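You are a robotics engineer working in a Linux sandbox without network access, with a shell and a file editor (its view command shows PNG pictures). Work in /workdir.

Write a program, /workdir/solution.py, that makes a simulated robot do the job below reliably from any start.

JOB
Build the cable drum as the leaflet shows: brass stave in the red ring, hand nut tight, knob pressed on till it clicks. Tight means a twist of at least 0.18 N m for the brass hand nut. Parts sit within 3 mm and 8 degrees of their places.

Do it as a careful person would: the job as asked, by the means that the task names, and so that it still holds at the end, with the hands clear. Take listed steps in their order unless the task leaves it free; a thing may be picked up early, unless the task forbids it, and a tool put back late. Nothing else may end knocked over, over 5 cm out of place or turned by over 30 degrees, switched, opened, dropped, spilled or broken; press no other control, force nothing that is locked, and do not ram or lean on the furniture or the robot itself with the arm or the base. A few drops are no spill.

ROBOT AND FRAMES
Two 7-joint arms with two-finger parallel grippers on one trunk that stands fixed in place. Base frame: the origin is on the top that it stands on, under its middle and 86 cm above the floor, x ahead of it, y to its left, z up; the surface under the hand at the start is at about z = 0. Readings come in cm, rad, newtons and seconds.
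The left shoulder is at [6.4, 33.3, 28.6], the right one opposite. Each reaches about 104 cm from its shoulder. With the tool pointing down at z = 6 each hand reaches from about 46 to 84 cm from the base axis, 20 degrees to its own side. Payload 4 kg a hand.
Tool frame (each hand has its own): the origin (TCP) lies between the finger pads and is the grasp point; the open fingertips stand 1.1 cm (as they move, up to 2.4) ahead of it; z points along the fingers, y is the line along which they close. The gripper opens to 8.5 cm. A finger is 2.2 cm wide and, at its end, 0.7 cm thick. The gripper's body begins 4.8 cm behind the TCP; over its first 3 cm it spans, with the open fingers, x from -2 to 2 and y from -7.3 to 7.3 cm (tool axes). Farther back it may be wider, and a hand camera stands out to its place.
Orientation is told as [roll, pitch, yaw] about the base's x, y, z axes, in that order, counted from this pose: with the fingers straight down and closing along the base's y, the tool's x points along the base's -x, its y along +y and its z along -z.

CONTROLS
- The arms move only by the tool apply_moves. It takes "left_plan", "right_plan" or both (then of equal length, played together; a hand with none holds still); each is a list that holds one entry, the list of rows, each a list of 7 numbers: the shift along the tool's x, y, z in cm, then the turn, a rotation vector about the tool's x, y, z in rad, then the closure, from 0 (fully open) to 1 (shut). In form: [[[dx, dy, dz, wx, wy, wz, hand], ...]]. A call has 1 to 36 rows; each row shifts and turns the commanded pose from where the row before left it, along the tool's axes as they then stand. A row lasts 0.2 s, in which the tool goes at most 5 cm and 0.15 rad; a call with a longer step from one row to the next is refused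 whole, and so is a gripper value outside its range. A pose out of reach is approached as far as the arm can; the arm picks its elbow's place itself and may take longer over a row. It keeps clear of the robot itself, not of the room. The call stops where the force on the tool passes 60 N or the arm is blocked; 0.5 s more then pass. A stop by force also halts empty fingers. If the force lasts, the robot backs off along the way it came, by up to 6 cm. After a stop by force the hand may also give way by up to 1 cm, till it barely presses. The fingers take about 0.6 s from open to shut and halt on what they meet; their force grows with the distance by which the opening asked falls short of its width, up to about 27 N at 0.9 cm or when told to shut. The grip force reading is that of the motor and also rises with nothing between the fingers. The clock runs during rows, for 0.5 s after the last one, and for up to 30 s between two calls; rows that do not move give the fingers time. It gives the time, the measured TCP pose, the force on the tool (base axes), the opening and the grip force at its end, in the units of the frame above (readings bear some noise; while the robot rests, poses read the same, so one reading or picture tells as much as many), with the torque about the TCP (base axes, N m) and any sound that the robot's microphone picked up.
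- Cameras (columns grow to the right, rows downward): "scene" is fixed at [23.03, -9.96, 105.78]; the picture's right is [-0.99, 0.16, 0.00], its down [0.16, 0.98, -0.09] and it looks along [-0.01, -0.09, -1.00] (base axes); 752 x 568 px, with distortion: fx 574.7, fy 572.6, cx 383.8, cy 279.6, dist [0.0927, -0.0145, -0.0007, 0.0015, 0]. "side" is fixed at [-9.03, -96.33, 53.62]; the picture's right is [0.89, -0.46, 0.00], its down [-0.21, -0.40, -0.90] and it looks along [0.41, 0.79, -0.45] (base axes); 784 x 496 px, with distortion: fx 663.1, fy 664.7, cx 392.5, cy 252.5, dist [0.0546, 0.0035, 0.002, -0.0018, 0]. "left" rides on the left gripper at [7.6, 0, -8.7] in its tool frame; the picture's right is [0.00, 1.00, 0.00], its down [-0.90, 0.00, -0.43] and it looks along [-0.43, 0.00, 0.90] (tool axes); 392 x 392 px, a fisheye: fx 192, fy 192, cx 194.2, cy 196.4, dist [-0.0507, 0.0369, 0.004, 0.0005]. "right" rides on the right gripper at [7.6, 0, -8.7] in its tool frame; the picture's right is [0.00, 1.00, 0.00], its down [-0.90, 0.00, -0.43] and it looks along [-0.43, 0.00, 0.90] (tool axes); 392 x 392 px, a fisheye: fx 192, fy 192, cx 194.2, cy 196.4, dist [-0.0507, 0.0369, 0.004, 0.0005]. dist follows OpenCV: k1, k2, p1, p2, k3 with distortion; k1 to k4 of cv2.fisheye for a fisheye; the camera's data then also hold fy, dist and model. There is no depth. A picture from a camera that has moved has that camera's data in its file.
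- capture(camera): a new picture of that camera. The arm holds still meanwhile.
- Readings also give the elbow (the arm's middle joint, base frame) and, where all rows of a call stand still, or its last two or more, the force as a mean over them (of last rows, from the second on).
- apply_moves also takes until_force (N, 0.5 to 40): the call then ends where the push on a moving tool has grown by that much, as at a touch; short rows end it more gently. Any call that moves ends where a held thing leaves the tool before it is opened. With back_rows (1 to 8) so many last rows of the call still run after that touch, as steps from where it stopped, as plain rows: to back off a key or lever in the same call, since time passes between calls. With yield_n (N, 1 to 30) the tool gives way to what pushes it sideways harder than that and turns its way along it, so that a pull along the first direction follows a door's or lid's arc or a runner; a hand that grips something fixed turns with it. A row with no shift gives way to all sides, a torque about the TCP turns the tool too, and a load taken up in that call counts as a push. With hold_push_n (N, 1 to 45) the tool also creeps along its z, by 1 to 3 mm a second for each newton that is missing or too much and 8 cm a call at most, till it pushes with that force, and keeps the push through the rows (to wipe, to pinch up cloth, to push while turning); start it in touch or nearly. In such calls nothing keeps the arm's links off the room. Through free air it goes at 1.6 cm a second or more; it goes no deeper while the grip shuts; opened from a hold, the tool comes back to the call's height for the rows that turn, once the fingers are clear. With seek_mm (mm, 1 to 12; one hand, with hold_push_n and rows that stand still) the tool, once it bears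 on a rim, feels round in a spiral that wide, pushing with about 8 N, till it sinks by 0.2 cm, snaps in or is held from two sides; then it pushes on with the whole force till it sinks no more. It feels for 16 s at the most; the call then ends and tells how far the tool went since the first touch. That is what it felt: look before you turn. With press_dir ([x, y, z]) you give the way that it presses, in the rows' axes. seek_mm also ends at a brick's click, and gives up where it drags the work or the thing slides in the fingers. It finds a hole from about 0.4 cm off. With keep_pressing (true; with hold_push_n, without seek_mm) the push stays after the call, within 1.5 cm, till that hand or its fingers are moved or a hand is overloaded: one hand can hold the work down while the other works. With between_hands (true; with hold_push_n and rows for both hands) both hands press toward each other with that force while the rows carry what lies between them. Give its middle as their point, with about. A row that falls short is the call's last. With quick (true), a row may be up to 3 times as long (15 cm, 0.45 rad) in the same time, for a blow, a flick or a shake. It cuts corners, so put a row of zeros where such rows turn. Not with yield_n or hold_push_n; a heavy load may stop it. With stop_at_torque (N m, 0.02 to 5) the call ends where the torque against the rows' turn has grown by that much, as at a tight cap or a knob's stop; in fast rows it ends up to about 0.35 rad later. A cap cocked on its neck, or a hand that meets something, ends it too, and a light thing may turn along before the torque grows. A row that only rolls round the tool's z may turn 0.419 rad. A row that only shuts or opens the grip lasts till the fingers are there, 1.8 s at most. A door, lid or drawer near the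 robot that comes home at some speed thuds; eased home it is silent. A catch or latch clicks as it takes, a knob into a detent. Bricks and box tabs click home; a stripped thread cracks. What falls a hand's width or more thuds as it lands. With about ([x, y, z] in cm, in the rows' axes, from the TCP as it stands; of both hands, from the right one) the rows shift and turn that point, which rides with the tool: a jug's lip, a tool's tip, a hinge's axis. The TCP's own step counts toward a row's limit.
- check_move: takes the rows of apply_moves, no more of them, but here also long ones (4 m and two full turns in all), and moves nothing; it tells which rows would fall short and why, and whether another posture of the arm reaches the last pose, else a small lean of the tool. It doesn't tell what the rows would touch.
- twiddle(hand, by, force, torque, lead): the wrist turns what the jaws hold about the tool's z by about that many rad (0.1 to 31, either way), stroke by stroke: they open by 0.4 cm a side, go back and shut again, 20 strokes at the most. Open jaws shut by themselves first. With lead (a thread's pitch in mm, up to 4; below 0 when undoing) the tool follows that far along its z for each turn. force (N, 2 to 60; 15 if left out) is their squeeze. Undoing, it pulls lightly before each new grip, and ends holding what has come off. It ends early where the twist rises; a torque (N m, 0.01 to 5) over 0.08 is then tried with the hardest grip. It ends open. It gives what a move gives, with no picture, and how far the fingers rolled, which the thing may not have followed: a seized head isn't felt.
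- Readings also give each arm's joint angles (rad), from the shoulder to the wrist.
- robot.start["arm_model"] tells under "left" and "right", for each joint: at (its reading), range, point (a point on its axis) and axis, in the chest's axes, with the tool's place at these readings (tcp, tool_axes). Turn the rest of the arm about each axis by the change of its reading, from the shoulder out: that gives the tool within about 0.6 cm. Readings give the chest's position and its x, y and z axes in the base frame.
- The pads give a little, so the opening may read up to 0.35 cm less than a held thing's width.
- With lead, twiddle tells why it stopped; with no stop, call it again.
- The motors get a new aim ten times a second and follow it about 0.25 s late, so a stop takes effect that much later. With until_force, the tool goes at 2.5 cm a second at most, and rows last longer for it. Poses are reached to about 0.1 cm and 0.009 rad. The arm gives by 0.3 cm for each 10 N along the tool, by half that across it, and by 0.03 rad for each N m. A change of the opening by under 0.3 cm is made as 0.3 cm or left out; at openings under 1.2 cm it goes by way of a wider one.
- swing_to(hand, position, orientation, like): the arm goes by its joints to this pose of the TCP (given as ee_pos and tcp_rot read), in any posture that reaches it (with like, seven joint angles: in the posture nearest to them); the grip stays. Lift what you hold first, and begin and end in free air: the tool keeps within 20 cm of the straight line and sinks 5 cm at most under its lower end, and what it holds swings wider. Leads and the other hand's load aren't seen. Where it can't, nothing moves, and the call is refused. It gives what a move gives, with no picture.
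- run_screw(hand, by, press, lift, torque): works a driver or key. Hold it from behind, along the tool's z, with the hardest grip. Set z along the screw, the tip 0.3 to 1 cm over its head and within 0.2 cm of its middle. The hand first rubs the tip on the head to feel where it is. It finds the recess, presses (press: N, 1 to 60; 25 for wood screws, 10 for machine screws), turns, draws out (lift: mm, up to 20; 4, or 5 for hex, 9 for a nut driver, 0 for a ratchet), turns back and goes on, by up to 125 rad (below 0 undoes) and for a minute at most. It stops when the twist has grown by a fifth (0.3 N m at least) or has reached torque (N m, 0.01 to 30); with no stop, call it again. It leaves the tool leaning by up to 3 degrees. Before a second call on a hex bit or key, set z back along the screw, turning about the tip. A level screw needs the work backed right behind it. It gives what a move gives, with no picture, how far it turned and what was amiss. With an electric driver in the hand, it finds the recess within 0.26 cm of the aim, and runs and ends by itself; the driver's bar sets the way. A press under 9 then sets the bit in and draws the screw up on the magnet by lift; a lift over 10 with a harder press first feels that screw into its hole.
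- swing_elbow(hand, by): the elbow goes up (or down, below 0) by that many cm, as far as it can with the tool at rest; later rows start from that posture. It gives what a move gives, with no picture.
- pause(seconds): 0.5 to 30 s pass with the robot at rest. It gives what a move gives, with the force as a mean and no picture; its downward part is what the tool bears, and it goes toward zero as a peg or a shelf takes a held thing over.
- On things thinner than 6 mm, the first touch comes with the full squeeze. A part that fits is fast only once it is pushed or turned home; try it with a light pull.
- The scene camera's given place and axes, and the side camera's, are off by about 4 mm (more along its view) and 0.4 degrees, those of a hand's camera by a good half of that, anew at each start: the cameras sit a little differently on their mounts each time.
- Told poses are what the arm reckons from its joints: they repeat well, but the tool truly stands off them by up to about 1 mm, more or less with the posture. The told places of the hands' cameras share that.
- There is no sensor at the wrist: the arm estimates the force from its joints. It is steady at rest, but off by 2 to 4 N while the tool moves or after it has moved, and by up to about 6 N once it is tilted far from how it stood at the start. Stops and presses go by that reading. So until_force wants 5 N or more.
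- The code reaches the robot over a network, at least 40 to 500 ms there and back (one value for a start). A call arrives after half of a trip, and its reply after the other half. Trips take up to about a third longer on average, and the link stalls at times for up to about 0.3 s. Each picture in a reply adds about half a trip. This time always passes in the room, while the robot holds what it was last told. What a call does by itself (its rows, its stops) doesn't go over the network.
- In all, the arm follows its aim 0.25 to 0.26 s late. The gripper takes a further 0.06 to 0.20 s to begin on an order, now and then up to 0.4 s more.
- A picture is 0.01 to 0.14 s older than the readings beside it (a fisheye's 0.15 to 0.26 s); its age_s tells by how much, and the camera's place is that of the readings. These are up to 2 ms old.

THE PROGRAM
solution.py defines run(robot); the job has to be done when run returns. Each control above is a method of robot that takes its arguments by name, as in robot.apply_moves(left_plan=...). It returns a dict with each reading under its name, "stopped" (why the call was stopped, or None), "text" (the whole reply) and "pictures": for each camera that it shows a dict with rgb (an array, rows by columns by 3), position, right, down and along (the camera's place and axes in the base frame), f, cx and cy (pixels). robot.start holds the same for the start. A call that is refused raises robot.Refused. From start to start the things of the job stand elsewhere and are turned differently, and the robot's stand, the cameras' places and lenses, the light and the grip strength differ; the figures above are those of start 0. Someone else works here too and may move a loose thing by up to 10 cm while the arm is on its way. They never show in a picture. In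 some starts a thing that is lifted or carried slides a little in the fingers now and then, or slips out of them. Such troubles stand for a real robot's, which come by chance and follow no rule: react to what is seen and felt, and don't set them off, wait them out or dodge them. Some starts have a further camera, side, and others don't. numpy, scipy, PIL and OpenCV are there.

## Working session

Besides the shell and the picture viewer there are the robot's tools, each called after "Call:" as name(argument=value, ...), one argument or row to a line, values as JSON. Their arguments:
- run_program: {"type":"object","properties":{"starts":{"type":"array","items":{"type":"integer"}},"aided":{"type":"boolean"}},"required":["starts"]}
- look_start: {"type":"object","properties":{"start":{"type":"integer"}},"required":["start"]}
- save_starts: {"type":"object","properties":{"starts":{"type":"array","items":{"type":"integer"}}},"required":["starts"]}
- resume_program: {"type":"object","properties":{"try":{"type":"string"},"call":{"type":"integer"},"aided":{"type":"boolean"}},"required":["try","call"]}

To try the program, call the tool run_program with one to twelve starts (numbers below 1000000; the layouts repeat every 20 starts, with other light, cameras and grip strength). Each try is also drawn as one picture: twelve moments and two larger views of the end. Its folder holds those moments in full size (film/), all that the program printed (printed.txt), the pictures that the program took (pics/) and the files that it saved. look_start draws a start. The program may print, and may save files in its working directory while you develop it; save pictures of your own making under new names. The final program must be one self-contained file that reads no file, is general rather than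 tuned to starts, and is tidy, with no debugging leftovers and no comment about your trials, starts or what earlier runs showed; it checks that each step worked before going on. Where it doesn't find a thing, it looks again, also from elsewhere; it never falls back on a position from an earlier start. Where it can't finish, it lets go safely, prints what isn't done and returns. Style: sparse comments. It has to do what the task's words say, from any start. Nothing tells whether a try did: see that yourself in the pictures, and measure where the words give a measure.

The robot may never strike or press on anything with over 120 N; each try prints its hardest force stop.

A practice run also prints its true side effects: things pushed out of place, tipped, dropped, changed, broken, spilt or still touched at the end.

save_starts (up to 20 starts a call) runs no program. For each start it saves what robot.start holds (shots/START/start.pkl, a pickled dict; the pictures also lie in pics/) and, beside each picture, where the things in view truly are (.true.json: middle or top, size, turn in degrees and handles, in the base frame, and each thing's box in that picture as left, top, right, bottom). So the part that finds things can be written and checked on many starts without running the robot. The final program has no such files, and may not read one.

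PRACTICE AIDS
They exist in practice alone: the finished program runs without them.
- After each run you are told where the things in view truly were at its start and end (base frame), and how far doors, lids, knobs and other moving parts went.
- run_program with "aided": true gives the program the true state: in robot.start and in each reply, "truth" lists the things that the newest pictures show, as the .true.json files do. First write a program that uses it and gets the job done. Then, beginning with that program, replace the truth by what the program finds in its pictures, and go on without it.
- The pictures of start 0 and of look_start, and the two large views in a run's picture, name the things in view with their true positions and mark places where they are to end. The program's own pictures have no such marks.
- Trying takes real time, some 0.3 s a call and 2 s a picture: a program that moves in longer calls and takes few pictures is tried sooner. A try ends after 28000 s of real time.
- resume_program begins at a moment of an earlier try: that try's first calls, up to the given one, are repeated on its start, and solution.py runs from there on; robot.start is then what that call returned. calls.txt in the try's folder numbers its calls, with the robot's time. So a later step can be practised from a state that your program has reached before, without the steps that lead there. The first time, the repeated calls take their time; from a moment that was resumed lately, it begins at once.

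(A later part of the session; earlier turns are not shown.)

```bash
cd /workdir && cat src/50_arm.py src/60_hand.py
```

```text
# ---------------------------------------------------------------- arms

def tip_depth(gap):
    """How far the fingertips stand ahead of the TCP at this opening."""
    return np.sqrt(5.75 ** 2 - (gap / 2 - 0.57) ** 2) - 3.31


def block(x0, x1, y0, y1, z0, z1, radius, pitch):
    """Balls (x, y, z, radius) that fill a box."""
    lines = [np.linspace(a + 0.75 * radius, b - 0.75 * radius, max(2, int(np.ceil((b - a - 1.5 * radius) / pitch)) + 1))
             for a, b in ((x0, x1), (y0, y1), (z0, z1))]
    return np.array([(*centre, radius) for centre in itertools.product(*lines)])


def strut(start, end, radius, offset):
    return np.array([(x, y, z, radius) for y, z in np.linspace(start, end, 5) for x in (-offset, offset)])


def finger(gap):
    tip, y = tip_depth(gap), gap / 2
    bend = (5.6 + 0.15 * gap, -6.8 - 0.25 * gap)
    return [block(-1.1, 1.1, y, y + 0.7, tip - 0.6, tip, 0.12, 0.7),
            block(-1.1, 1.1, y, y + 1.3, tip - 3.75, tip - 0.65, 0.2, 1.0),
            block(-1.4, 1.4, y, y + 2.7, tip - 5.6, tip - 3.9, 0.6, 1.9),
            strut((1.6, -8.0), (y + 0.8, tip - 4.5), 0.7, 1.3),
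            strut((y + 2.2, tip - 4.9), bend, 0.9, 0.8), strut((3.1, -9.3), bend, 0.9, 0.8)]


PALM = block(-2, 2, -4.2, 4.2, -9.7, -4.8, 0.6, 1.3)
PALM = PALM[(np.abs(PALM[:, 0]) > 1.5) | (PALM[:, 2] > -5.5)]
WRIST = np.vstack([
    np.column_stack([polar(2.85, around(12)), np.full((12, 2), (-10.5, 1.0))]),
    block(-5.7, -3.3, -2, 2, -12.8, -8.1, 1.0, 1.7), block(4, 8.5, -4.7, 4.7, -20.5, -15.5, 2.2, 3.1),
    [(0, 0, -13.5, 4.0), (0, 0, -17.5, 4.4), (0, 0, -21.5, 4.6), (0, 0, -26, 5.0), (8.3, 0, -10.2, 2.2),
     (5.2, 0, -12, 1.6)]])


@lru_cache(maxsize=None)
def jaw_pieces(gap):
    one = finger(gap)
    return one + [piece * (1, -1, 1, 1) for piece in one] + [PALM]


def hand_balls(gap, load=None):
    """The gripper at this opening and what it holds, in the tool frame."""
    balls = jaw_pieces(round(float(gap), 1)) + [WRIST]
    if load:
        points = np.vstack([cloud[::len(cloud) // 40 + 1] for cloud in (load.body.hull, load.body.skin[0])])
        points = carry(load.pose, points)
        balls = balls + [np.column_stack([points, np.zeros(len(points))])]
    return np.vstack(balls)


def placed(poses, balls):
    """The centres of the balls at each of the poses."""
    return balls[:, :3] @ np.swapaxes(poses[..., :3, :3], -1, -2) + poses[..., None, :3, 3]


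def hand_clearance(things, poses, balls, limit=3.0, floor=0.0):
    return clearance(things, placed(poses, balls), balls[:, 3], limit, floor)


def sweep_balls(*gaps):
    """The gripper at these openings, with a margin that grows from the fingertips to the wrist."""
    balls = np.vstack([piece for gap in gaps for piece in jaw_pieces(round(gap, 1))[:-1]] + [PALM, WRIST])
    balls[:, 3] += np.clip(-0.08 * balls[:, 2], 0, 0.9)
    return balls


LIMB_SHARES = np.array([(1 - s, s, 0) for s in np.linspace(0.4, 1, 5)] + [(0, 1 - s, s) for s in np.linspace(0.2, 1, 5)])
LIMB_RADII = np.array([5.5, 5.5, 5.5, 6, 7, 6, 5.2, 5, 5.3, 6])


class Arm:
    """Kinematics of one arm. Its methods take stacks of postures."""

    def __init__(self, model, chest):
        self.axes = unit(np.array(model['axis']) @ chest[:3, :3].T)
        self.points = carry(chest, np.array(model['point']))
        self.home = np.array(model['at'])
        self.low, self.high = np.array(model['range']).T
        self.home_tool = chest @ frame(model['tcp'], turn(turn_vector(np.array(model['tool_axes']).T)))
        self.skews = np.cross(np.eye(3), self.axes[:, None])
        self.shoulder = self.points[1]
        self.signs = np.where(np.arange(7) % 2, 1, -np.sign(self.axes[0, 2]))

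    def links(self, q):
        angle = (q - self.home)[..., None, None]
        rots = np.eye(3) + np.sin(angle) * self.skews + (1 - np.cos(angle)) * (self.skews @ self.skews)
        links = np.zeros(q.shape + (4, 4))
        links[..., :3, :3], links[..., 3, 3] = rots, 1
        links[..., :3, 3] = self.points - (rots @ self.points[..., None])[..., 0]
        for i in range(1, 7):
            links[..., i, :, :] = links[..., i - 1, :, :] @ links[..., i, :, :]
        return links

    def joints(self, links):
        rots = links[..., :3, :3]
        return (rots @ self.points[..., None])[..., 0] + links[..., :3, 3], (rots @ self.axes[..., None])[..., 0]

    def tool(self, q):
        return self.links(q)[..., 6, :, :] @ self.home_tool

    def jacobian(self, q):
        links = self.links(q)
        tool = links[..., 6, :, :] @ self.home_tool
        points, axes = self.joints(links)
        linear = np.cross(axes, tool[..., None, :3, 3] - points) / 50
        return tool, np.swapaxes(np.concatenate([linear, axes], -1), -1, -2)

    def solve(self, goals, q, rounds=14):
        """Postures for the goals, reached from q by the least motion, and how far each falls short."""
        q = np.array(q, float)
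        for _ in range(rounds):
            tool, jacobian = self.jacobian(q)
            error = np.hstack([(goals[:, :3, 3] - tool[:, :3, 3]) / 50,
                               turn_vector(goals[:, :3, :3] @ np.swapaxes(tool[:, :3, :3], 1, 2))])
            across = np.swapaxes(jacobian, 1, 2)
            step = (across @ np.linalg.solve(jacobian @ across + 1e-4 * np.eye(6), error[..., None]))[..., 0]
            q += step / np.maximum(1, np.abs(step).max(1, keepdims=True) / 0.6)
        return q, np.linalg.norm(error, axis=1) * 50

    def postures(self, goals):
        """For each goal, postures with the elbow up and to either side. Those that miss it are NaN."""
        wrists = goals[:, :3, 3] - 31 * goals[:, :3, 2] - self.shoulder
        bearing = np.arctan2(wrists[:, 1], wrists[:, 0])
        seeds = np.array([(0.7 * side, 0.6, 0.8 * side, 1.9, -0.8 * side, 0.7, 0) for side in (0, -1, 1)])
        seeds = seeds * self.signs + np.eye(7)[0] * bearing[:, None, None] * self.axes[0, 2]
        goals = np.repeat(goals, seeds.shape[1], 0)
        q = seeds.reshape(-1, 7)
        across = np.swapaxes(self.tool(q)[:, :3, :3], 1, 2) @ goals[:, :3, :3]
        roll = np.arctan2(across[:, 1, 0] - across[:, 0, 1], across[:, 0, 0] + across[:, 1, 1])
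        q[:, 6] += roll * np.sign(self.axes[6] @ self.home_tool[:3, 2])
        q, miss = self.solve(goals, q)
        q = wrap(q)
        q[(miss > 0.02) | (self.room_to_turn(q) < 0.06)] = np.nan
        return q.reshape(seeds.shape)

    def trace(self, q, poses):
        """The postures that the controller passes when it leads the tool from q through the poses."""
        path = [q]
        for pose in poses:
            q, miss = self.solve(pose[None], path[-1][None], 3)
            if miss[0] > 0.1 or np.abs(q[0] - path[-1]).max() > 0.5:
                return None
            path.append(q[0])
        path = np.array(path)
        return path if self.room_to_turn(path[1:]).min() > 0.04 else None

    def limbs(self, q):
        """Centres of balls along the upper arm and forearm."""
        points = self.joints(self.links(q))[0]
        return LIMB_SHARES @ points[..., 1::2, :]

    def clearance(self, things, q, balls, limit=3.0):
        centres = np.concatenate([placed(self.tool(q), balls), self.limbs(q)], -2)
        return clearance(things, centres, np.r_[balls[:, 3], LIMB_RADII], limit)

    def room_to_turn(self, q):
        return np.minimum(q - self.low, self.high - q).min(-1)

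    def strain(self, q):
        """A cost that grows near the joints' limits and near postures in which the tool loses a direction."""
        agility = np.linalg.svd(self.jacobian(q)[1], compute_uv=False)[..., -1]
        return 6 * np.maximum(0.3 - self.room_to_turn(q), 0) + 15 * np.maximum(0.15 - agility, 0)

    def route(self, things, start, goal, balls):
        """Postures between which the joints can swing straight, from start to goal, clear of the things."""
        ends = self.clearance(things, np.array([start, goal]), balls)

        def free(q):
            left = np.abs(q[:, None] - (start, goal)).max(2)
            return self.clearance(things, q, balls) > np.minimum((ends - 0.3 + 4 * left).min(1), 1.8)

        def open_leg(a, b):
            q = np.linspace(a, b, int(np.abs(b - a).max() / 0.025) + 3)
            tcp = self.tool(q)[:, :3, 3]
            bow = np.linalg.norm(tcp - np.linspace(tcp[0], tcp[-1], len(q)), axis=1).max()
            return bow < 15 and tcp[:, 2].min() > min(tcp[0, 2], tcp[-1, 2]) - 3.5 and free(q[::4]).all() and free(q).all()

        if open_leg(start, goal):
            return [goal]
        random = np.random.default_rng(0)
        for spread in (0.0, 0.25, 0.5):
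            shares = np.clip(random.uniform(-0.2, 1.2, (150, 1)), 0, 1)
            vias = start + (goal - start) * shares + random.normal(0, spread, (150, 7))
            lifted = self.tool(vias)
            lifted[:, :3, 3] += random.uniform(0, 1, (150, 1)) * (random.normal(0, 5, (150, 3)) + 20 * EZ)
            vias = self.solve(lifted, vias, 6)[0]
            nodes = np.vstack([start, goal, vias[(self.room_to_turn(vias) > 0.1) & free(vias)]])
            steps = np.abs(nodes[:, None] - nodes)
            costs, checked = steps.max(2) + 0.2 * steps.sum(2) + 0.3, set()
            for _ in range(150):
                before = dijkstra(costs, indices=0, return_predecessors=True)[1]
                if before[1] < 0:
                    break
                path = [1]
                while path[0]:
                    path.insert(0, before[path[0]])
                for leg in zip(path, path[1:]):
                    if leg not in checked and not open_leg(*nodes[list(leg)]):
                        costs[leg] = 0
                        break
                    checked.add(leg)
                else:
                    return list(nodes[path[1:]])
        raise Unreachable('no clear way for the arm')


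# ---------------------------------------------------------------- the robot

OPEN, TOUCH = 8.52, 8
HAND_CAMERA = frame((7.58, 0, -8.73), Rotation.from_euler('xyz', (-0.4437, 0, np.pi / 2)).as_matrix())
TRUNK = [rod((0, 0, 0), (0, 0, 5), 4.9), rod((0, 0, 5), (0, 0, 9), 3.5), rod((-1.2, 0, 11), (-30, 0, 130), 2.4),
         Thing(Body('bracket', [box(-12.5, 6.6, -3.1, 3.1, 8.5, 13)]), np.eye(4))]


def stages(start, end, pace=1.0, roll=0.13):
    """Poses along the straight way from start to end, at most pace cm and roll rad apart."""
    distance, angle = apart(start, end)
    count = int(max(distance / pace, angle / roll)) + 1
    return [between(start, end, (i + 1) / count) for i in range(count)]


class Link:
    """The robot with its latest readings."""

    def __init__(self, robot):
        self.robot, self.readings = robot, robot.start

    def call(self, control, **arguments):
        try:
            self.readings = getattr(self.robot, control)(**arguments)
        except self.robot.Refused as refusal:
            raise Unreachable(f'{control} was refused: {refusal}') from refusal
        return self.readings['stopped']


class Hand:
    """One arm with its gripper and camera. load is what it holds, placed in the tool frame."""

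    def __init__(self, link, side):
        self.link, self.side = link, side
        start = link.readings
        chest = frame(start['chest position'], np.array(start['chest axes']).T)
        self.arm = Arm(start['arm_model'][side], chest)
        self.mount = Mount(HAND_CAMERA)
        self.closure, self.load, self.settled = 0.0, None, True
        foot = self.arm.points[0] * (1, 1, 0)
        self.column = [rod(foot, foot + 22 * EZ, 5.0), rod(foot + 22 * EZ, foot + 34 * EZ, 7.0)]

    def reading(self, name):
        return np.array(self.link.readings[f'{self.side}_{name}'], float)

    @property
    def pose(self):
        return frame(self.reading('ee_pos'), Rotation.from_euler('xyz', self.reading('tcp_rot')).as_matrix() @ TOOL_DOWN)

    @property
    def posture(self):
        return self.reading('joint angles')

    @property
    def gap(self):
        return float(self.reading('finger_gap'))

    @property
    def balls(self):
        return hand_balls(self.gap, self.load)

    def as_obstacle(self):
        shoulder, elbow, wrist = self.arm.joints(self.arm.links(self.posture))[0][1::2]
        ends = ((shoulder, elbow, 7), (elbow, wrist, 6.5), (wrist, carry(self.pose, -3 * EZ), 9.5))
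        return self.column + [rod(a - 6 * unit(b - a), b + 6 * unit(b - a), radius, 2.0) for a, b, radius in ends]

    def as_blockers(self, jaws_only):
        pieces = jaw_pieces(round(self.gap, 1)) + ([] if jaws_only else [WRIST])
        limbs = np.column_stack([self.arm.limbs(self.posture), LIMB_RADII])
        return ([np.column_stack([placed(self.pose, piece), piece[:, 3]]) for piece in pieces]
                + ([] if jaws_only else [limbs[:5], limbs[4:]]))

    def follow(self, poses, **options):
        """Leads the tool through the poses, one a row. Gives the reason if it was stopped."""
        self.settled = False
        for first in range(0, len(poses), 34):
            rows, last = [], self.pose
            for pose in poses[first:first + 34]:
                step = inverse(last) @ pose
                rows.append([*map(float, step[:3, 3]), *map(float, turn_vector(step[:3, :3])), self.closure])
                last = pose
            stopped = self.link.call('apply_moves', **{f'{self.side}_plan': [rows]}, **options)
            if stopped:
                return stopped
        return None

    def glide(self, *goals, pace=3.0, **options):
        ways = [stages(a, b, pace) for a, b in zip([self.pose, *goals], goals)]
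        return self.follow(sum(ways, []), **options)

    def ease(self, *goals, pace=1.0):
        """Glides to the goals, and raises Trouble at a touch."""
        stopped = self.glide(*goals, pace=pace, until_force=TOUCH)
        if stopped:
            raise Trouble(f'the hand was stopped: {stopped}')

    def roll(self, angle, pace, **options):
        """Turns the tool about its own axis."""
        count = int(np.ceil(abs(angle) / pace))
        rows, self.settled = [[0, 0, 0, 0, 0, angle / count, self.closure]] * count, False
        return self.link.call('apply_moves', **{f'{self.side}_plan': [rows]}, **options)

    @property
    def holds(self):
        return self.load is not None and self.gap > 0.3

    def open_to(self, gap):
        self.closure = float(np.clip(1 - gap / OPEN, 0, 1))
        return self.follow([self.pose])

    def swing(self, posture, pose):
        self.settled = False
        return self.link.call('swing_to', hand=self.side, position=pose[:3, 3].tolist(), like=posture.tolist(),
                              orientation=Rotation.from_matrix(pose[:3, :3] @ TOOL_DOWN).as_euler('xyz').tolist())

    def traced(self, things, posture, poses, balls, room):
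        """The posture at the end of a glide through the poses, if that keeps room from the things."""
        path = self.arm.trace(posture, poses)
        return path[-1] if path is not None and self.arm.clearance(things, path[1:], balls).min() > room else None

    def travel(self, things, posture):
        """Goes to the posture by a clear way: along straight lines where the arm can, else by its joints."""
        for via in self.arm.route(things, self.posture, posture, self.balls):
            pose = self.arm.tool(via)
            room = min(1.8, self.arm.clearance(things, np.array([self.posture, via]), self.balls).min() - 0.2)
            end = self.traced(things, self.posture, stages(self.pose, pose, 1.5, 0.07), self.balls, room)
            if end is not None and np.abs(end - via).max() < 0.25:
                stopped = self.glide(pose, pace=4.0)
            else:
                stopped = self.swing(via, pose)
            if stopped:
                raise Trouble(f'the arm was stopped on its way: {stopped}')

    def options(self, things, goals, costs, balls, room, start=None):
        """(cost, goal's index, posture) for the goals that can be reached with room to spare, the cheapest first."""
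        goals, costs = np.asarray(goals), np.asarray(costs, float)
        index = np.flatnonzero(hand_clearance(things, goals, balls, room + 0.1) > room)
        if not len(index):
            return []
        postures = self.arm.postures(goals[index])
        row, column = np.nonzero(~np.isnan(postures[..., 0]))
        index, postures = index[row], postures[row, column]
        gaps = clearance(things, self.arm.limbs(postures), LIMB_RADII, 6.0)
        steps = np.abs(postures - (self.posture if start is None else start))
        costs = (costs[index] + self.arm.strain(postures) + 0.1 * (6 - gaps) + 0.25 * steps.max(1) + 0.05 * steps.sum(1)
                 + 0.4 * np.abs(postures[:, 2]))
        return [(costs[i], index[i], postures[i]) for i in np.argsort(costs) if gaps[i] > 1.5]

    def viewpoints(self, target, distance):
        """Tool poses from which the camera has the target well in view, and how far each leans."""
        leans = [np.zeros(3)] + list(with_z(polar(0.4, around(6)), 0))
        rots = np.array([turn(lean) @ turn(EZ * yaw) @ TOOL_DOWN for lean in leans for yaw in around(12)])
        reach = self.mount.pose[:3, 3] + distance * unit(np.array((-0.15, 0, 1)))
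        return np.array([frame(target - rot @ reach, rot) for rot in rots]), np.arccos(-rots[:, 2, 2].clip(-1, 1))
```

```bash
cd /workdir && cat src/70_bench.py src/80_grip.py
```

```text
# ---------------------------------------------------------------- the bench

UNSEEN = Thing(Body('what may stand on the bench', [box(-60, 120, -110, 110, 0, 8.5)]), np.eye(4))


class Bench:
    """The robot's two hands, what is known of the things around them, and the pictures that tell it."""

    def __init__(self, robot):
        self.link = Link(robot)
        self.hands = [Hand(self.link, side) for side in HANDS]
        self.hand = self.worker = self.hands[0]
        self.room, self.trays, self.loose, self.shots = [], [], [], []
        self.base = self.leaflet = None

    def other(self, hand):
        return self.hands[hand is self.hands[0]]

    def obstacles(self, hand=None):
        hand = hand or self.hand
        return TRUNK + hand.column + self.other(hand).as_obstacle() + self.room + self.trays + self.loose + [self.base]

    def shot(self, camera, picture):
        blockers = [piece for hand in self.hands for piece in hand.as_blockers(hand.side == camera)]
        if camera not in HANDS:
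            return Shot(picture, Mount(camera_pose(picture)), blockers=blockers)
        hand = self.hands[HANDS.index(camera)]
        return Shot(picture, hand.mount, hand.pose, blockers)

    def look(self, camera=None):
        if not all(hand.settled for hand in self.hands):
            self.link.call('pause', seconds=0.5)
            for hand in self.hands:
                hand.settled = True
        camera = camera or self.hand.side
        return self.shot(camera, self.link.robot.capture(camera=camera)['pictures'][camera])

    def go_to_first(self, hand, postures):
        for posture in postures[:5]:
            try:
                return hand.travel(self.obstacles(hand) + [UNSEEN], posture)
            except Unreachable:
                continue
        raise Unreachable(f'the {hand.side} arm finds no way to where it should be')

    def look_at(self, target, distance, unlike=()):
        """A picture of the target from above, with the camera turned otherwise than in the shots unlike."""
        views = [self.hand.viewpoints(target, distance * scale) for scale in (1, 1.25)]
        goals = np.concatenate([poses for poses, _ in views])
        costs = np.concatenate([2 * leans + 0.8 * i for i, (_, leans) in enumerate(views)])
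        for shot in unlike:
            costs += 3 * np.maximum(goals[:, :3, 0] @ shot.carrier[:3, 0] + 0.2, 0)
        options = self.hand.options(self.obstacles() + [UNSEEN], goals, costs, self.hand.balls, 2.0)
        self.go_to_first(self.hand, [posture for _, _, posture in options])
        return self.look()

    def survey_spots(self):
        """Points on either side of the base, along the wall, where the parts are laid out."""
        x, y, _ = local(self.leaflet, self.base.pose[:3, 3])
        return carry(self.leaflet, np.array([(-12, y + 20, 1), (-24, y + 19, 1), (-25, y - 14, 1), (-25, y - 30, 1),
                                             (-12, y - 28, 1), (-12, y - 14, 1)]))

    def park(self, hand):
        """Takes a hand out of the way of the other."""
        worker = self.other(hand)
        postures = worker.arm.postures(np.array([frame(spot + EZ * z, turn(EZ * yaw) @ TOOL_DOWN) for z in (5, 20)
                                                 for spot in self.survey_spots() for yaw in (0, 2)])).reshape(-1, 7)
        postures = postures[~np.isnan(postures[:, 0])]
        swept = np.vstack([worker.arm.limbs(postures).reshape(-1, 3), worker.arm.tool(postures)[:, :3, 3]])
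        arm, start = hand.arm, hand.posture
        folded = np.random.default_rng(0).uniform((-2.5, -1.0, -0.6, 1.6, 0, 0.4, 0), (2.5, 0.5, 0.6, 2.25, 0, 1.6, 0), (1500, 7))
        folded[:, 6] = np.clip(start[6], -2.5, 2.5)
        tools, limbs = arm.tool(folded)[:, :3, 3], arm.limbs(folded)
        gaps = cKDTree(swept).query(np.concatenate([limbs, tools[:, None]], 1))[0].min(1)
        fine = (arm.clearance(self.obstacles(hand) + [UNSEEN], folded, hand.balls, 5.0) > 3.5) & (tools[:, 2] > 28) & (limbs[:, -1, 2] < 66)
        costs = (0.25 * np.maximum(35 - gaps, 0) + 0.1 * np.maximum(local(self.leaflet, tools)[:, 0] + 10, 0)
                 + np.abs(folded - start).max(1))
        self.go_to_first(hand, folded[fine][np.argsort(costs[fine])])

    def set_room(self, leaflet):
        self.leaflet = leaflet
        self.room = [Thing(SHEET, leaflet @ SHEET_LEAN, 0.6)] + [Thing(body, leaflet) for body in KEEP_OUT]

    def looks_at(self, target, count):
        shots = []
        for _ in range(count):
            shots.append(self.look_at(target, 23, shots))
        return shots

    def get_bearings(self):
        """Finds the drum and the leaflet in the fixed cameras, and chooses the hand that is nearer to them."""
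        pictures, shots = self.link.readings['pictures'], []
        for _ in range(3):
            shots += [self.shot(camera, pictures[camera]) for camera in pictures]
            self.base = find_base(shots)
            leaflet = self.base and find_leaflet(shots, self.base.middle)
            if leaflet is not None:
                break
            for hand in self.hands:
                hand.glide(shifted(hand.pose, 4 * EZ + 7 * EY * np.sign(hand.arm.shoulder[1])), until_force=8)
            pictures = {camera: self.link.robot.capture(camera=camera)['pictures'][camera] for camera in pictures}
        else:
            raise Trouble('the drum shaft and the leaflet are not in sight')
        self.set_room(leaflet)
        self.hand = self.worker = min(self.hands, key=lambda hand: np.linalg.norm(hand.arm.shoulder - self.base.middle))
        self.park(self.other(self.hand))

    def calibrate(self, shots):
        """Corrects the hand camera's mount, and the drum's place, from looks at the drum from several sides."""
        self.base = fit(self.base.body, self.base.pose, shots, FLAT, (4, 4, 3, 3, 2, 1.5, 1.5, 1.2), mount=self.hand.mount)

    def survey(self):
        spots = self.survey_spots()
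        shots = [self.look_at(spot, 22, self.shots[i:i + 1]) for i, spot in enumerate(spots[:2])]
        shots += self.looks_at(self.base.pose[:3, 3] + EZ, 3)
        self.shots = shots + [self.look_at(spot, 22, self.shots[i:i + 1]) for i, spot in enumerate(spots[2:], 5)]

    def patch(self, shots):
        y = local(self.leaflet, self.base.pose[:3, 3])[1]
        return Patch(shots, self.leaflet, (-42, 2), (y - 48, y + 38))

    def fixtures(self):
        return TRUNK + self.hands[0].column + self.hands[1].column + self.room[:1] + [self.base]

    def known(self, but=None):
        return [thing for thing in self.fixtures() + self.trays + self.loose if thing is not but]

    def find_trays(self):
        """The two trays, with the staves and the washer on them."""
        for _ in range(3):
            self.survey()
            self.base = find_base(self.shots) or self.base
            self.calibrate(self.shots)
            patch, self.trays, self.loose = self.patch(self.shots), [], []
            for full, tray, stuff, slots in ((FULL_RACK, STAVE_TRAY, AMBER, RACK),
                                             (FULL_POST, SMALL_TRAY, STEEL, [(WASHER, 1.8 * EZ)])):
                found = find_tray(full, patch.spots(stuff, 1.25, 3, self.known())[0][:8], self.shots, self.known())
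                if found:
                    self.trays.append(Thing(tray, found.pose))
                    self.loose += [Thing(body, found.pose @ frame(offset)) for body, offset in slots]
            if len(self.trays) == 2:
                return patch
        raise Trouble('the trays are not in sight')

    def take_stock(self):
        self.get_bearings()
        patch, doubtful = self.find_trays(), []
        for body in (FLANGE, CRANK, COLLAR, BEARING, NUT, SPROCKET, KNOB, SLEEVE):
            found, worth = find_part(body, patch, self.known())
            if worth > PLAUSIBLE:
                self.loose.append(found)
            else:
                doubtful.append((body, (found or self.base).middle))
        for body, near in doubtful:
            self.loose.append(self.search(body, near))

    def search(self, body, near):
        """Looks for a part: near a point, then around it, then all over the bench."""
        near, shots = near * (1, 1, 0) + EZ, []
        for spots in ([near] * 2, near + with_z(polar(11, around(4)), 0), self.survey_spots(), self.survey_spots()):
            for spot in spots:
                with suppress(Unreachable):
                    shots.append(self.look_at(spot, 23, [s for s in shots if np.linalg.norm((s.eye - spot)[:2]) < 12]))
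            found, worth = find_part(body, self.patch(shots), self.known())
            if found and worth < SURE and len(shots) > 2:
                shots += self.looks_at(found.middle, 2)
                found, worth = find_part(body, self.patch(shots), self.known())
            if worth > (PLAUSIBLE if len(shots) > 2 else PLAUSIBLE + 0.05):
                return found
        raise Trouble(f'the {body.name} is not in sight')

    def free_spots(self, body):
        """Places on the bare bench near the drum with room for the body and the hand, the best first."""
        spots = self.base.pose[:3, 3] + with_z(np.vstack([polar(r, around(30)) for r in (12, 15, 18, 22, 26)]), 0)
        things = self.known() + self.room
        gaps = clearance(things, spots[:, None] + EZ * np.array([[0.5], [11], [22]]), np.array([body.reach, 5, 8]), 4, -99)
        bare = seen_as(self.shots, spots[:, None] + with_z(polar(body.reach + 1, around(8)), 0), WOOD)[0].mean(1)
        reach = np.abs(np.linalg.norm((spots - self.worker.arm.shoulder)[:, :2], axis=1) - 45)
        worth = np.where(gaps > 1, gaps + 5 * np.minimum(bare, 0.6) - 0.3 * np.maximum(reach - 12, 0), -99)
        chosen = []
        for i in np.argsort(-worth):
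            if worth[i] > 2 and all(np.linalg.norm(spots[i] - spot) > 5 for spot in chosen):
                chosen.append(spots[i])
        return chosen[:5]

    def sight_part(self, part, shots):
        """The loose part, corrected by close shots. Raises Trouble if they do not show it there."""
        others = self.known(but=part)
        pose, _ = slide(part.body, part.pose, shots[-1:], window(0.75, 0.15), others)
        steady = np.abs(np.radians(STEADY_TILTS.get(part.body, (0, 90, 180))) - tilt(pose)).min() < 0.003
        found = fit(part.body, pose, shots[-1:] if steady else shots, FLAT if steady else LEANING, others=others)
        if merit(found, shots[-1:], others) < DOUBTFUL:
            raise Trouble(f'the {part.body.name} is not where it was')
        return found

    def sight_drum(self, shot, others=(), slack=FLAT):
        """Corrects the drum's place. If it has been moved, looks for it again."""
        body, others = self.base.body, list(others) + self.loose
        found = fit(body, self.base.pose, [shot], slack, others=others)
        if found.support < 0.45:
            guesses = [slide(body, self.base.pose @ spin(a), [shot], window(2, 0.2), others) for a in (-0.2, -0.1, 0, 0.1, 0.2)]
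            moved = fit(body, max(guesses, key=lambda guess: guess[1])[0], [shot], FLAT, (4, 3, 2, 1.5), others)
            found = moved if moved.support > found.support + 0.1 else found
        if found.support < 0.25:
            raise Trouble('the drum is not where it was')
        self.base = found

    def sight_load(self, shot):
        """Corrects how the hand holds its load, which may have slid between the fingers."""
        hand, body = self.hand, self.hand.load.body
        tool, others = hand.pose, [self.base]
        held = tool @ hand.load.pose
        axes = np.column_stack([np.cross(tool[:3, 1], held[:3, 2]), tool[:3, 1], held[:3, 2]])
        firm = fit(body, held, [shot], FIRMLY_HELD, others=others, axes=axes)
        shifts = window(1.2, 0.15)[:, (0, 2, 1)] @ tool[:3, :3].T
        guesses = [slide(body, tool @ frame(rot=turn(EY * a)) @ hand.load.pose, [shot], shifts, others)
                   for a in np.linspace(-0.4, 0.4, 9)]
        fits = [fit(body, pose, [shot], LOOSELY_HELD, others=others, axes=axes)
                for pose in [held] + [pose for pose, _ in sorted(guesses, key=lambda guess: -guess[1])[:2]]]
        slid = max(fits, key=lambda found: found.support)
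        found = slid if slid.support > firm.support + 0.1 else firm
        hand.load = Thing(body, inverse(tool) @ found.pose)
        return found


# ---------------------------------------------------------------- the steps and their grips

TURNS = 24
SPINS = np.array([spin(angle) for angle in around(TURNS)])
CRUISE = 10.5

Grip = namedtuple('Grip', 'cost width opening poses')  # the tool's poses on a part, at each turn about it
Plan = namedtuple('Plan', 'cost pose grip turn way posture')  # the part's pose, the way up, the posture at its top


def with_openings(cost, width, poses):
    return [Grip(cost, width, width + 1.8, poses), Grip(cost + 0.7, width, width + 0.8, poses)]


def band_grips(body, width, band, best_lean, place=0.0, sides=TURNS, extra=0.0):
    """Grips across a band of the body, about an upright axis at x = place."""
    low, high = band
    tip, line, grips = tip_depth(width), np.linspace(low, high, 21)[:, None] * EZ, []
    heights = np.linspace(low, high, 7)[3:6] if high - low > 2 else [(low + high) / 2]
    itself, balls = [Thing(body, np.eye(4))], hand_balls(width + 0.5)
    for lean, height, across, depth in itertools.product(
            np.radians(np.arange(-105, 106, 15)), heights, (0, -0.5, 0.5), (0.05, 0.2, 0.35, 0.55, 0.8, 1.2)):
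        tool = frame(EZ * height, TOOL_DOWN @ turn(EY * lean)) @ frame((across, 0, depth - tip))
        x, _, z = local(tool, line).T
        inside = np.minimum(1.1 - np.abs(x), tip - z)
        held = np.mean(inside > 0) * (high - low) / min(high - low, 2.0)
        poses = frame(EX * place) @ SPINS[::TURNS // sides] @ tool
        if (held > 0.4 and inside.max() > min(0.3, (high - low) / 2)
                and hand_clearance(itself, poses, balls, floor=-99).min() > 0.12):
            grips += with_openings(extra + 2.5 * (1 - min(held, 1)) + 1.5 * max(0.8 - inside.max(), 0) + 0.1 * (high - height)
                                   + 1.5 * abs(lean - best_lean) + 0.3 * abs(across), width, poses)
    return grips


def end_grips(body):
    """Grips from one end face to the other."""
    tool = frame(body.middle, np.column_stack([EY, EZ, EX]))
    return [grip for depth in (0.1, 0.6) for grip in with_openings(
        2 - depth, body.height, SPINS @ tool @ frame(EZ * (depth - tip_depth(body.height))))]


class Step:
    """A part, its seat in the drum, and the band of it that is pinched. Heights count from the seat.

    mouth: where the part meets its guide. catch: below this it is on its last guide. early: where it may be let go.
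    folds: in how many ways it fits about its axis. lean: how far the fingers best slant to that axis.
    """

    def __init__(self, body, seat, width, band, lean, catch, mouth=None, early=0.0, folds=TURNS):
        self.body, self.seat, self.width, self.band, self.lean = body, frame(seat), width, band, lean
        self.catch, self.early, self.folds = catch, early, folds
        self.mouth = mouth or BASE.height - seat[2]
        self.hover = max(self.mouth + 3, CRUISE - seat[2])

    @cached_property
    def grips(self):
        if self.body is not CRANK:
            return sorted(band_grips(self.body, self.width, self.band, self.lean), key=cost_of)
        return sorted((grip for x in (0, 1.5, 3) for grip in band_grips(
            CRANK, self.width - 0.08 * x, self.band, self.lean, x, 2, 0.05 * x * x)), key=cost_of)

    @cached_property
    def any_grips(self):
        """Also those that only serve to move the part elsewhere."""
        more = band_grips(CRANK, 0.76, (1.0, 2.9), 0.0, CRANK_THROW) if self.body is CRANK else []
        return sorted(self.grips + more + (end_grips(self.body) if self.body in TWO_ENDED else []), key=cost_of)


STEPS = (
    [Step(SLEEVE, (0, 0, 1.2), 2.6, (0, 5), 0.6, catch=9.0)]
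    + [Step(SILVER_STAVE if i else BRASS_STAVE, (*HOLES[i], 0.3), 1.4, (0.9, 5.9), 0.0, catch=0.45, mouth=0.9)
       for i in (1, 2, 3, 4, 5, 0)]
    + [Step(FLANGE, (0, 0, 6.2), 3.4, (0.7, 2.2), 0.5, catch=0.45, folds=6),
       Step(BEARING, (0, 0, 8.4), 3.5, (0, 1), 0.25, catch=1.9),
       Step(COLLAR, (0, 0, 9.4), 2.6, (0, 1.4), 0.25, catch=0.95),
       Step(SPROCKET, (0, 0, 10.8), 2.9, (0.45, 1.3), 0.25, catch=1.6, folds=6),
       Step(CRANK, (0, 0, 12.1), 2.7, (0, 0.9), 0.25, catch=0.45, folds=1),
       Step(WASHER, (0, 0, 13.0), 2.6, (0, 0.4), 0.25, catch=1.2, early=0.35),
       Step(NUT, (0, 0, 13.4), 3.2, (0.65, 1.6), 0.0, catch=1.0, early=0.7),
       Step(KNOB, (CRANK_THROW, 0, 13.0), 3.0, (1.8, 2.4), 0.0, catch=1.3, mouth=2.0, early=0.5)])


def step_for(body):
    return next(step for step in STEPS if step.body is body)


def alike(part):
    """The poses that a part may be taken to have."""
    return [part.pose] + [turned(part.body, part.pose, turn(np.pi * EX))] * (part.body in TWO_ENDED)


def ways_up(tools, rise, slant=0.0):
    """For each tool pose, shifts that lead it up by rise with the fingers on either side of a part.

    With slant, the way bends toward the tool's own axis once the part is off the ground.
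    """
    closing = tools[:, :3, 1]
    ups = unit(EZ - closing * closing[:, 2:])
    backs = unit((1 - slant) * ups - slant * tools[:, :3, 2])
    lengths = (np.maximum(rise, CRUISE + 2.4 - tools[:, 2, 3]) - 1.3) / np.maximum(backs[:, 2], 0.7)
    further = lengths[:, None, None] * np.array([0, 0, 0.2, 0.45, 0.7, 1])[:, None] * backs[:, None]
    return further + 1.3 * (np.arange(6) > 0)[:, None] * ups[:, None]


def reachings(hand, things, goals, ways, gaps, costs=0.0, start=None):
    """(cost, goal's index, posture at the way's top) for the goals that the hand can go down to along their ways."""
    balls, index = sweep_balls(*gaps), np.arange(len(goals))
    for stage in range(5):
        index = index[hand_clearance(things, shifted(goals[index], ways[index, stage]), balls, 0.2) > 0.1]
        if not len(index):
            return []
    beside = [thing for thing in things if thing.body not in (SMALL_TRAY, STAVE_TRAY)]
    costs = np.broadcast_to(costs, len(goals))[index] + 1.5 * (1 - hand_clearance(beside, goals[index], balls, 1.0, -99))
    options = hand.options(things, shifted(goals[index], ways[index, 5]), costs, balls, 0.5, start)
    if not options:
        return []
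    costs, chosen, tops = map(np.array, zip(*options))
    index, q, fine = index[chosen], tops, True
    for stage in (4, 3, 2, 0):
        before, (q, miss) = q, hand.arm.solve(shifted(goals[index], ways[index, stage]), q, 4)
        fine &= (miss < 0.05) & (hand.arm.room_to_turn(q) > 0.08) & (np.abs(q - before).max(1) < 0.5)
    fine &= clearance(things, hand.arm.limbs(q), LIMB_RADII) > 1.0
    costs += hand.arm.strain(q)
    return [(costs[i], index[i], tops[i]) for i in np.argsort(costs) if fine[i]]


def picks(hand, things, drum, part, grip, slant, failed):
    """Plans to take the part with this grip, the best first. Tool poses like the failed ones cost more."""
    threaded = drum.distance(part.middle) < 0.5 and part.middle[2] > 3
    rise = (BASE.height + 2 if threaded else CRUISE) - lowest(part.body, part.pose)
    plans = []
    for pose in alike(part):
        tools = pose @ grip.poses
        ways = ways_up(tools, rise, slant)
        costs = grip.cost + slant + sum(3.0 * ((tools * tool)[:, :3, :3].sum((1, 2)) > 2.85) for tool in failed)
        plans += [Plan(cost, pose, grip, i, ways[i], top) for cost, i, top in
                  reachings(hand, things, tools, ways, (grip.opening, grip.width), costs)]
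    return sorted(plans, key=cost_of)


def seatings(hand, things, drum, step, tools, width, start=None):
    """Reachings for tool poses that have the part on its seat or, failing that, well on its guide."""
    mouth = carry(drum.pose @ step.seat, EZ * (step.mouth + 0.5))
    blind = drum.hides((tools @ hand.mount.pose)[:, :3, 3], mouth)
    for rise in np.unique(np.minimum(step.early + np.array([0, 0.4, 0.8]), step.catch)):
        goals = shifted(tools, EZ * rise)
        options = reachings(hand, things, goals, ways_up(goals, step.hover - rise), (width + 0.8, width),
                            2 * blind + 3 * (rise - step.early), start)
        if options:
            break
    return options


def plan_to_seat(hand, things, drum, step, part, failed):
    """The best plan to take the part in a way in which it can also be seated, or None."""
    plans, seat = [], drum.pose @ step.seat
    for slant, grip in itertools.product((0.0, 1.0), step.grips):
        if plans and grip.cost + 4 * slant + 2 > min(plans, key=cost_of).cost:
            continue
        found = picks(hand, things, drum, part, grip, slant, failed)[:16]
        ends = found and seatings(hand, things, drum, step, seat @ grip.poses, grip.width, found[0].posture)
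        for plan in found:
            onward = [cost + 0.15 * np.abs(top - plan.posture).max() for cost, i, top in ends
                      if (i - plan.turn) % (TURNS // step.folds) == 0]
            if onward:
                plans.append(plan._replace(cost=plan.cost + min(onward)))
    return min(plans, key=cost_of, default=None)


def layings(hand, things, spots, tool, load, width):
    """(tool pose, way, posture at its top) to lay the load on one of the spots, as upright as it can be left."""
    held = tool @ load.pose
    axis = held[:3, 2] * (-1 if load.body in TWO_ENDED and held[2, 2] < 0 else 1)
    toward = unit(axis[:2]) if abs(axis[2]) < 0.9 else unit(np.cross(tool[:3, 1], EZ)[:2])
    for lean in np.radians(LAYING_TILTS.get(load.body, (0, 90))):
        rots = [swing(axis, np.r_[side * toward * np.sin(max(lean, 0.01)), np.cos(lean)]) @ held[:3, :3] for side in (1, -1)]
        poses = [frame(rot=rot) @ frame(-load.body.middle) for rot in rots[:1 + (axis[2] < -0.9)]]
        tools = np.concatenate([frame(spot) @ SPINS[::2] @ raised(pose, 0.1 - lowest(load.body, pose)) @ inverse(load.pose)
                                for spot in spots for pose in poses])
        ways = ways_up(tools, CRUISE)
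        costs = np.linspace(0, 1.5, len(tools))
        for _, i, top in reachings(hand, things, tools, ways, (width + 0.8, width), costs)[:8]:
            yield tools[i], ways[i], top


def plan_to_move(hand, things, drum, part, spots, failed):
    """A plan to take the part in any way in which it can be laid on one of the spots, or None."""
    for slant, grip in itertools.product((0.0, 1.0), step_for(part.body).any_grips):
        for plan in picks(hand, things, drum, part, grip, slant, failed)[:2]:
            tool = grip.poses[plan.turn]
            if next(layings(hand, things, spots, plan.pose @ tool, Thing(part.body, inverse(tool)), grip.width), None):
                return plan
    return None
```

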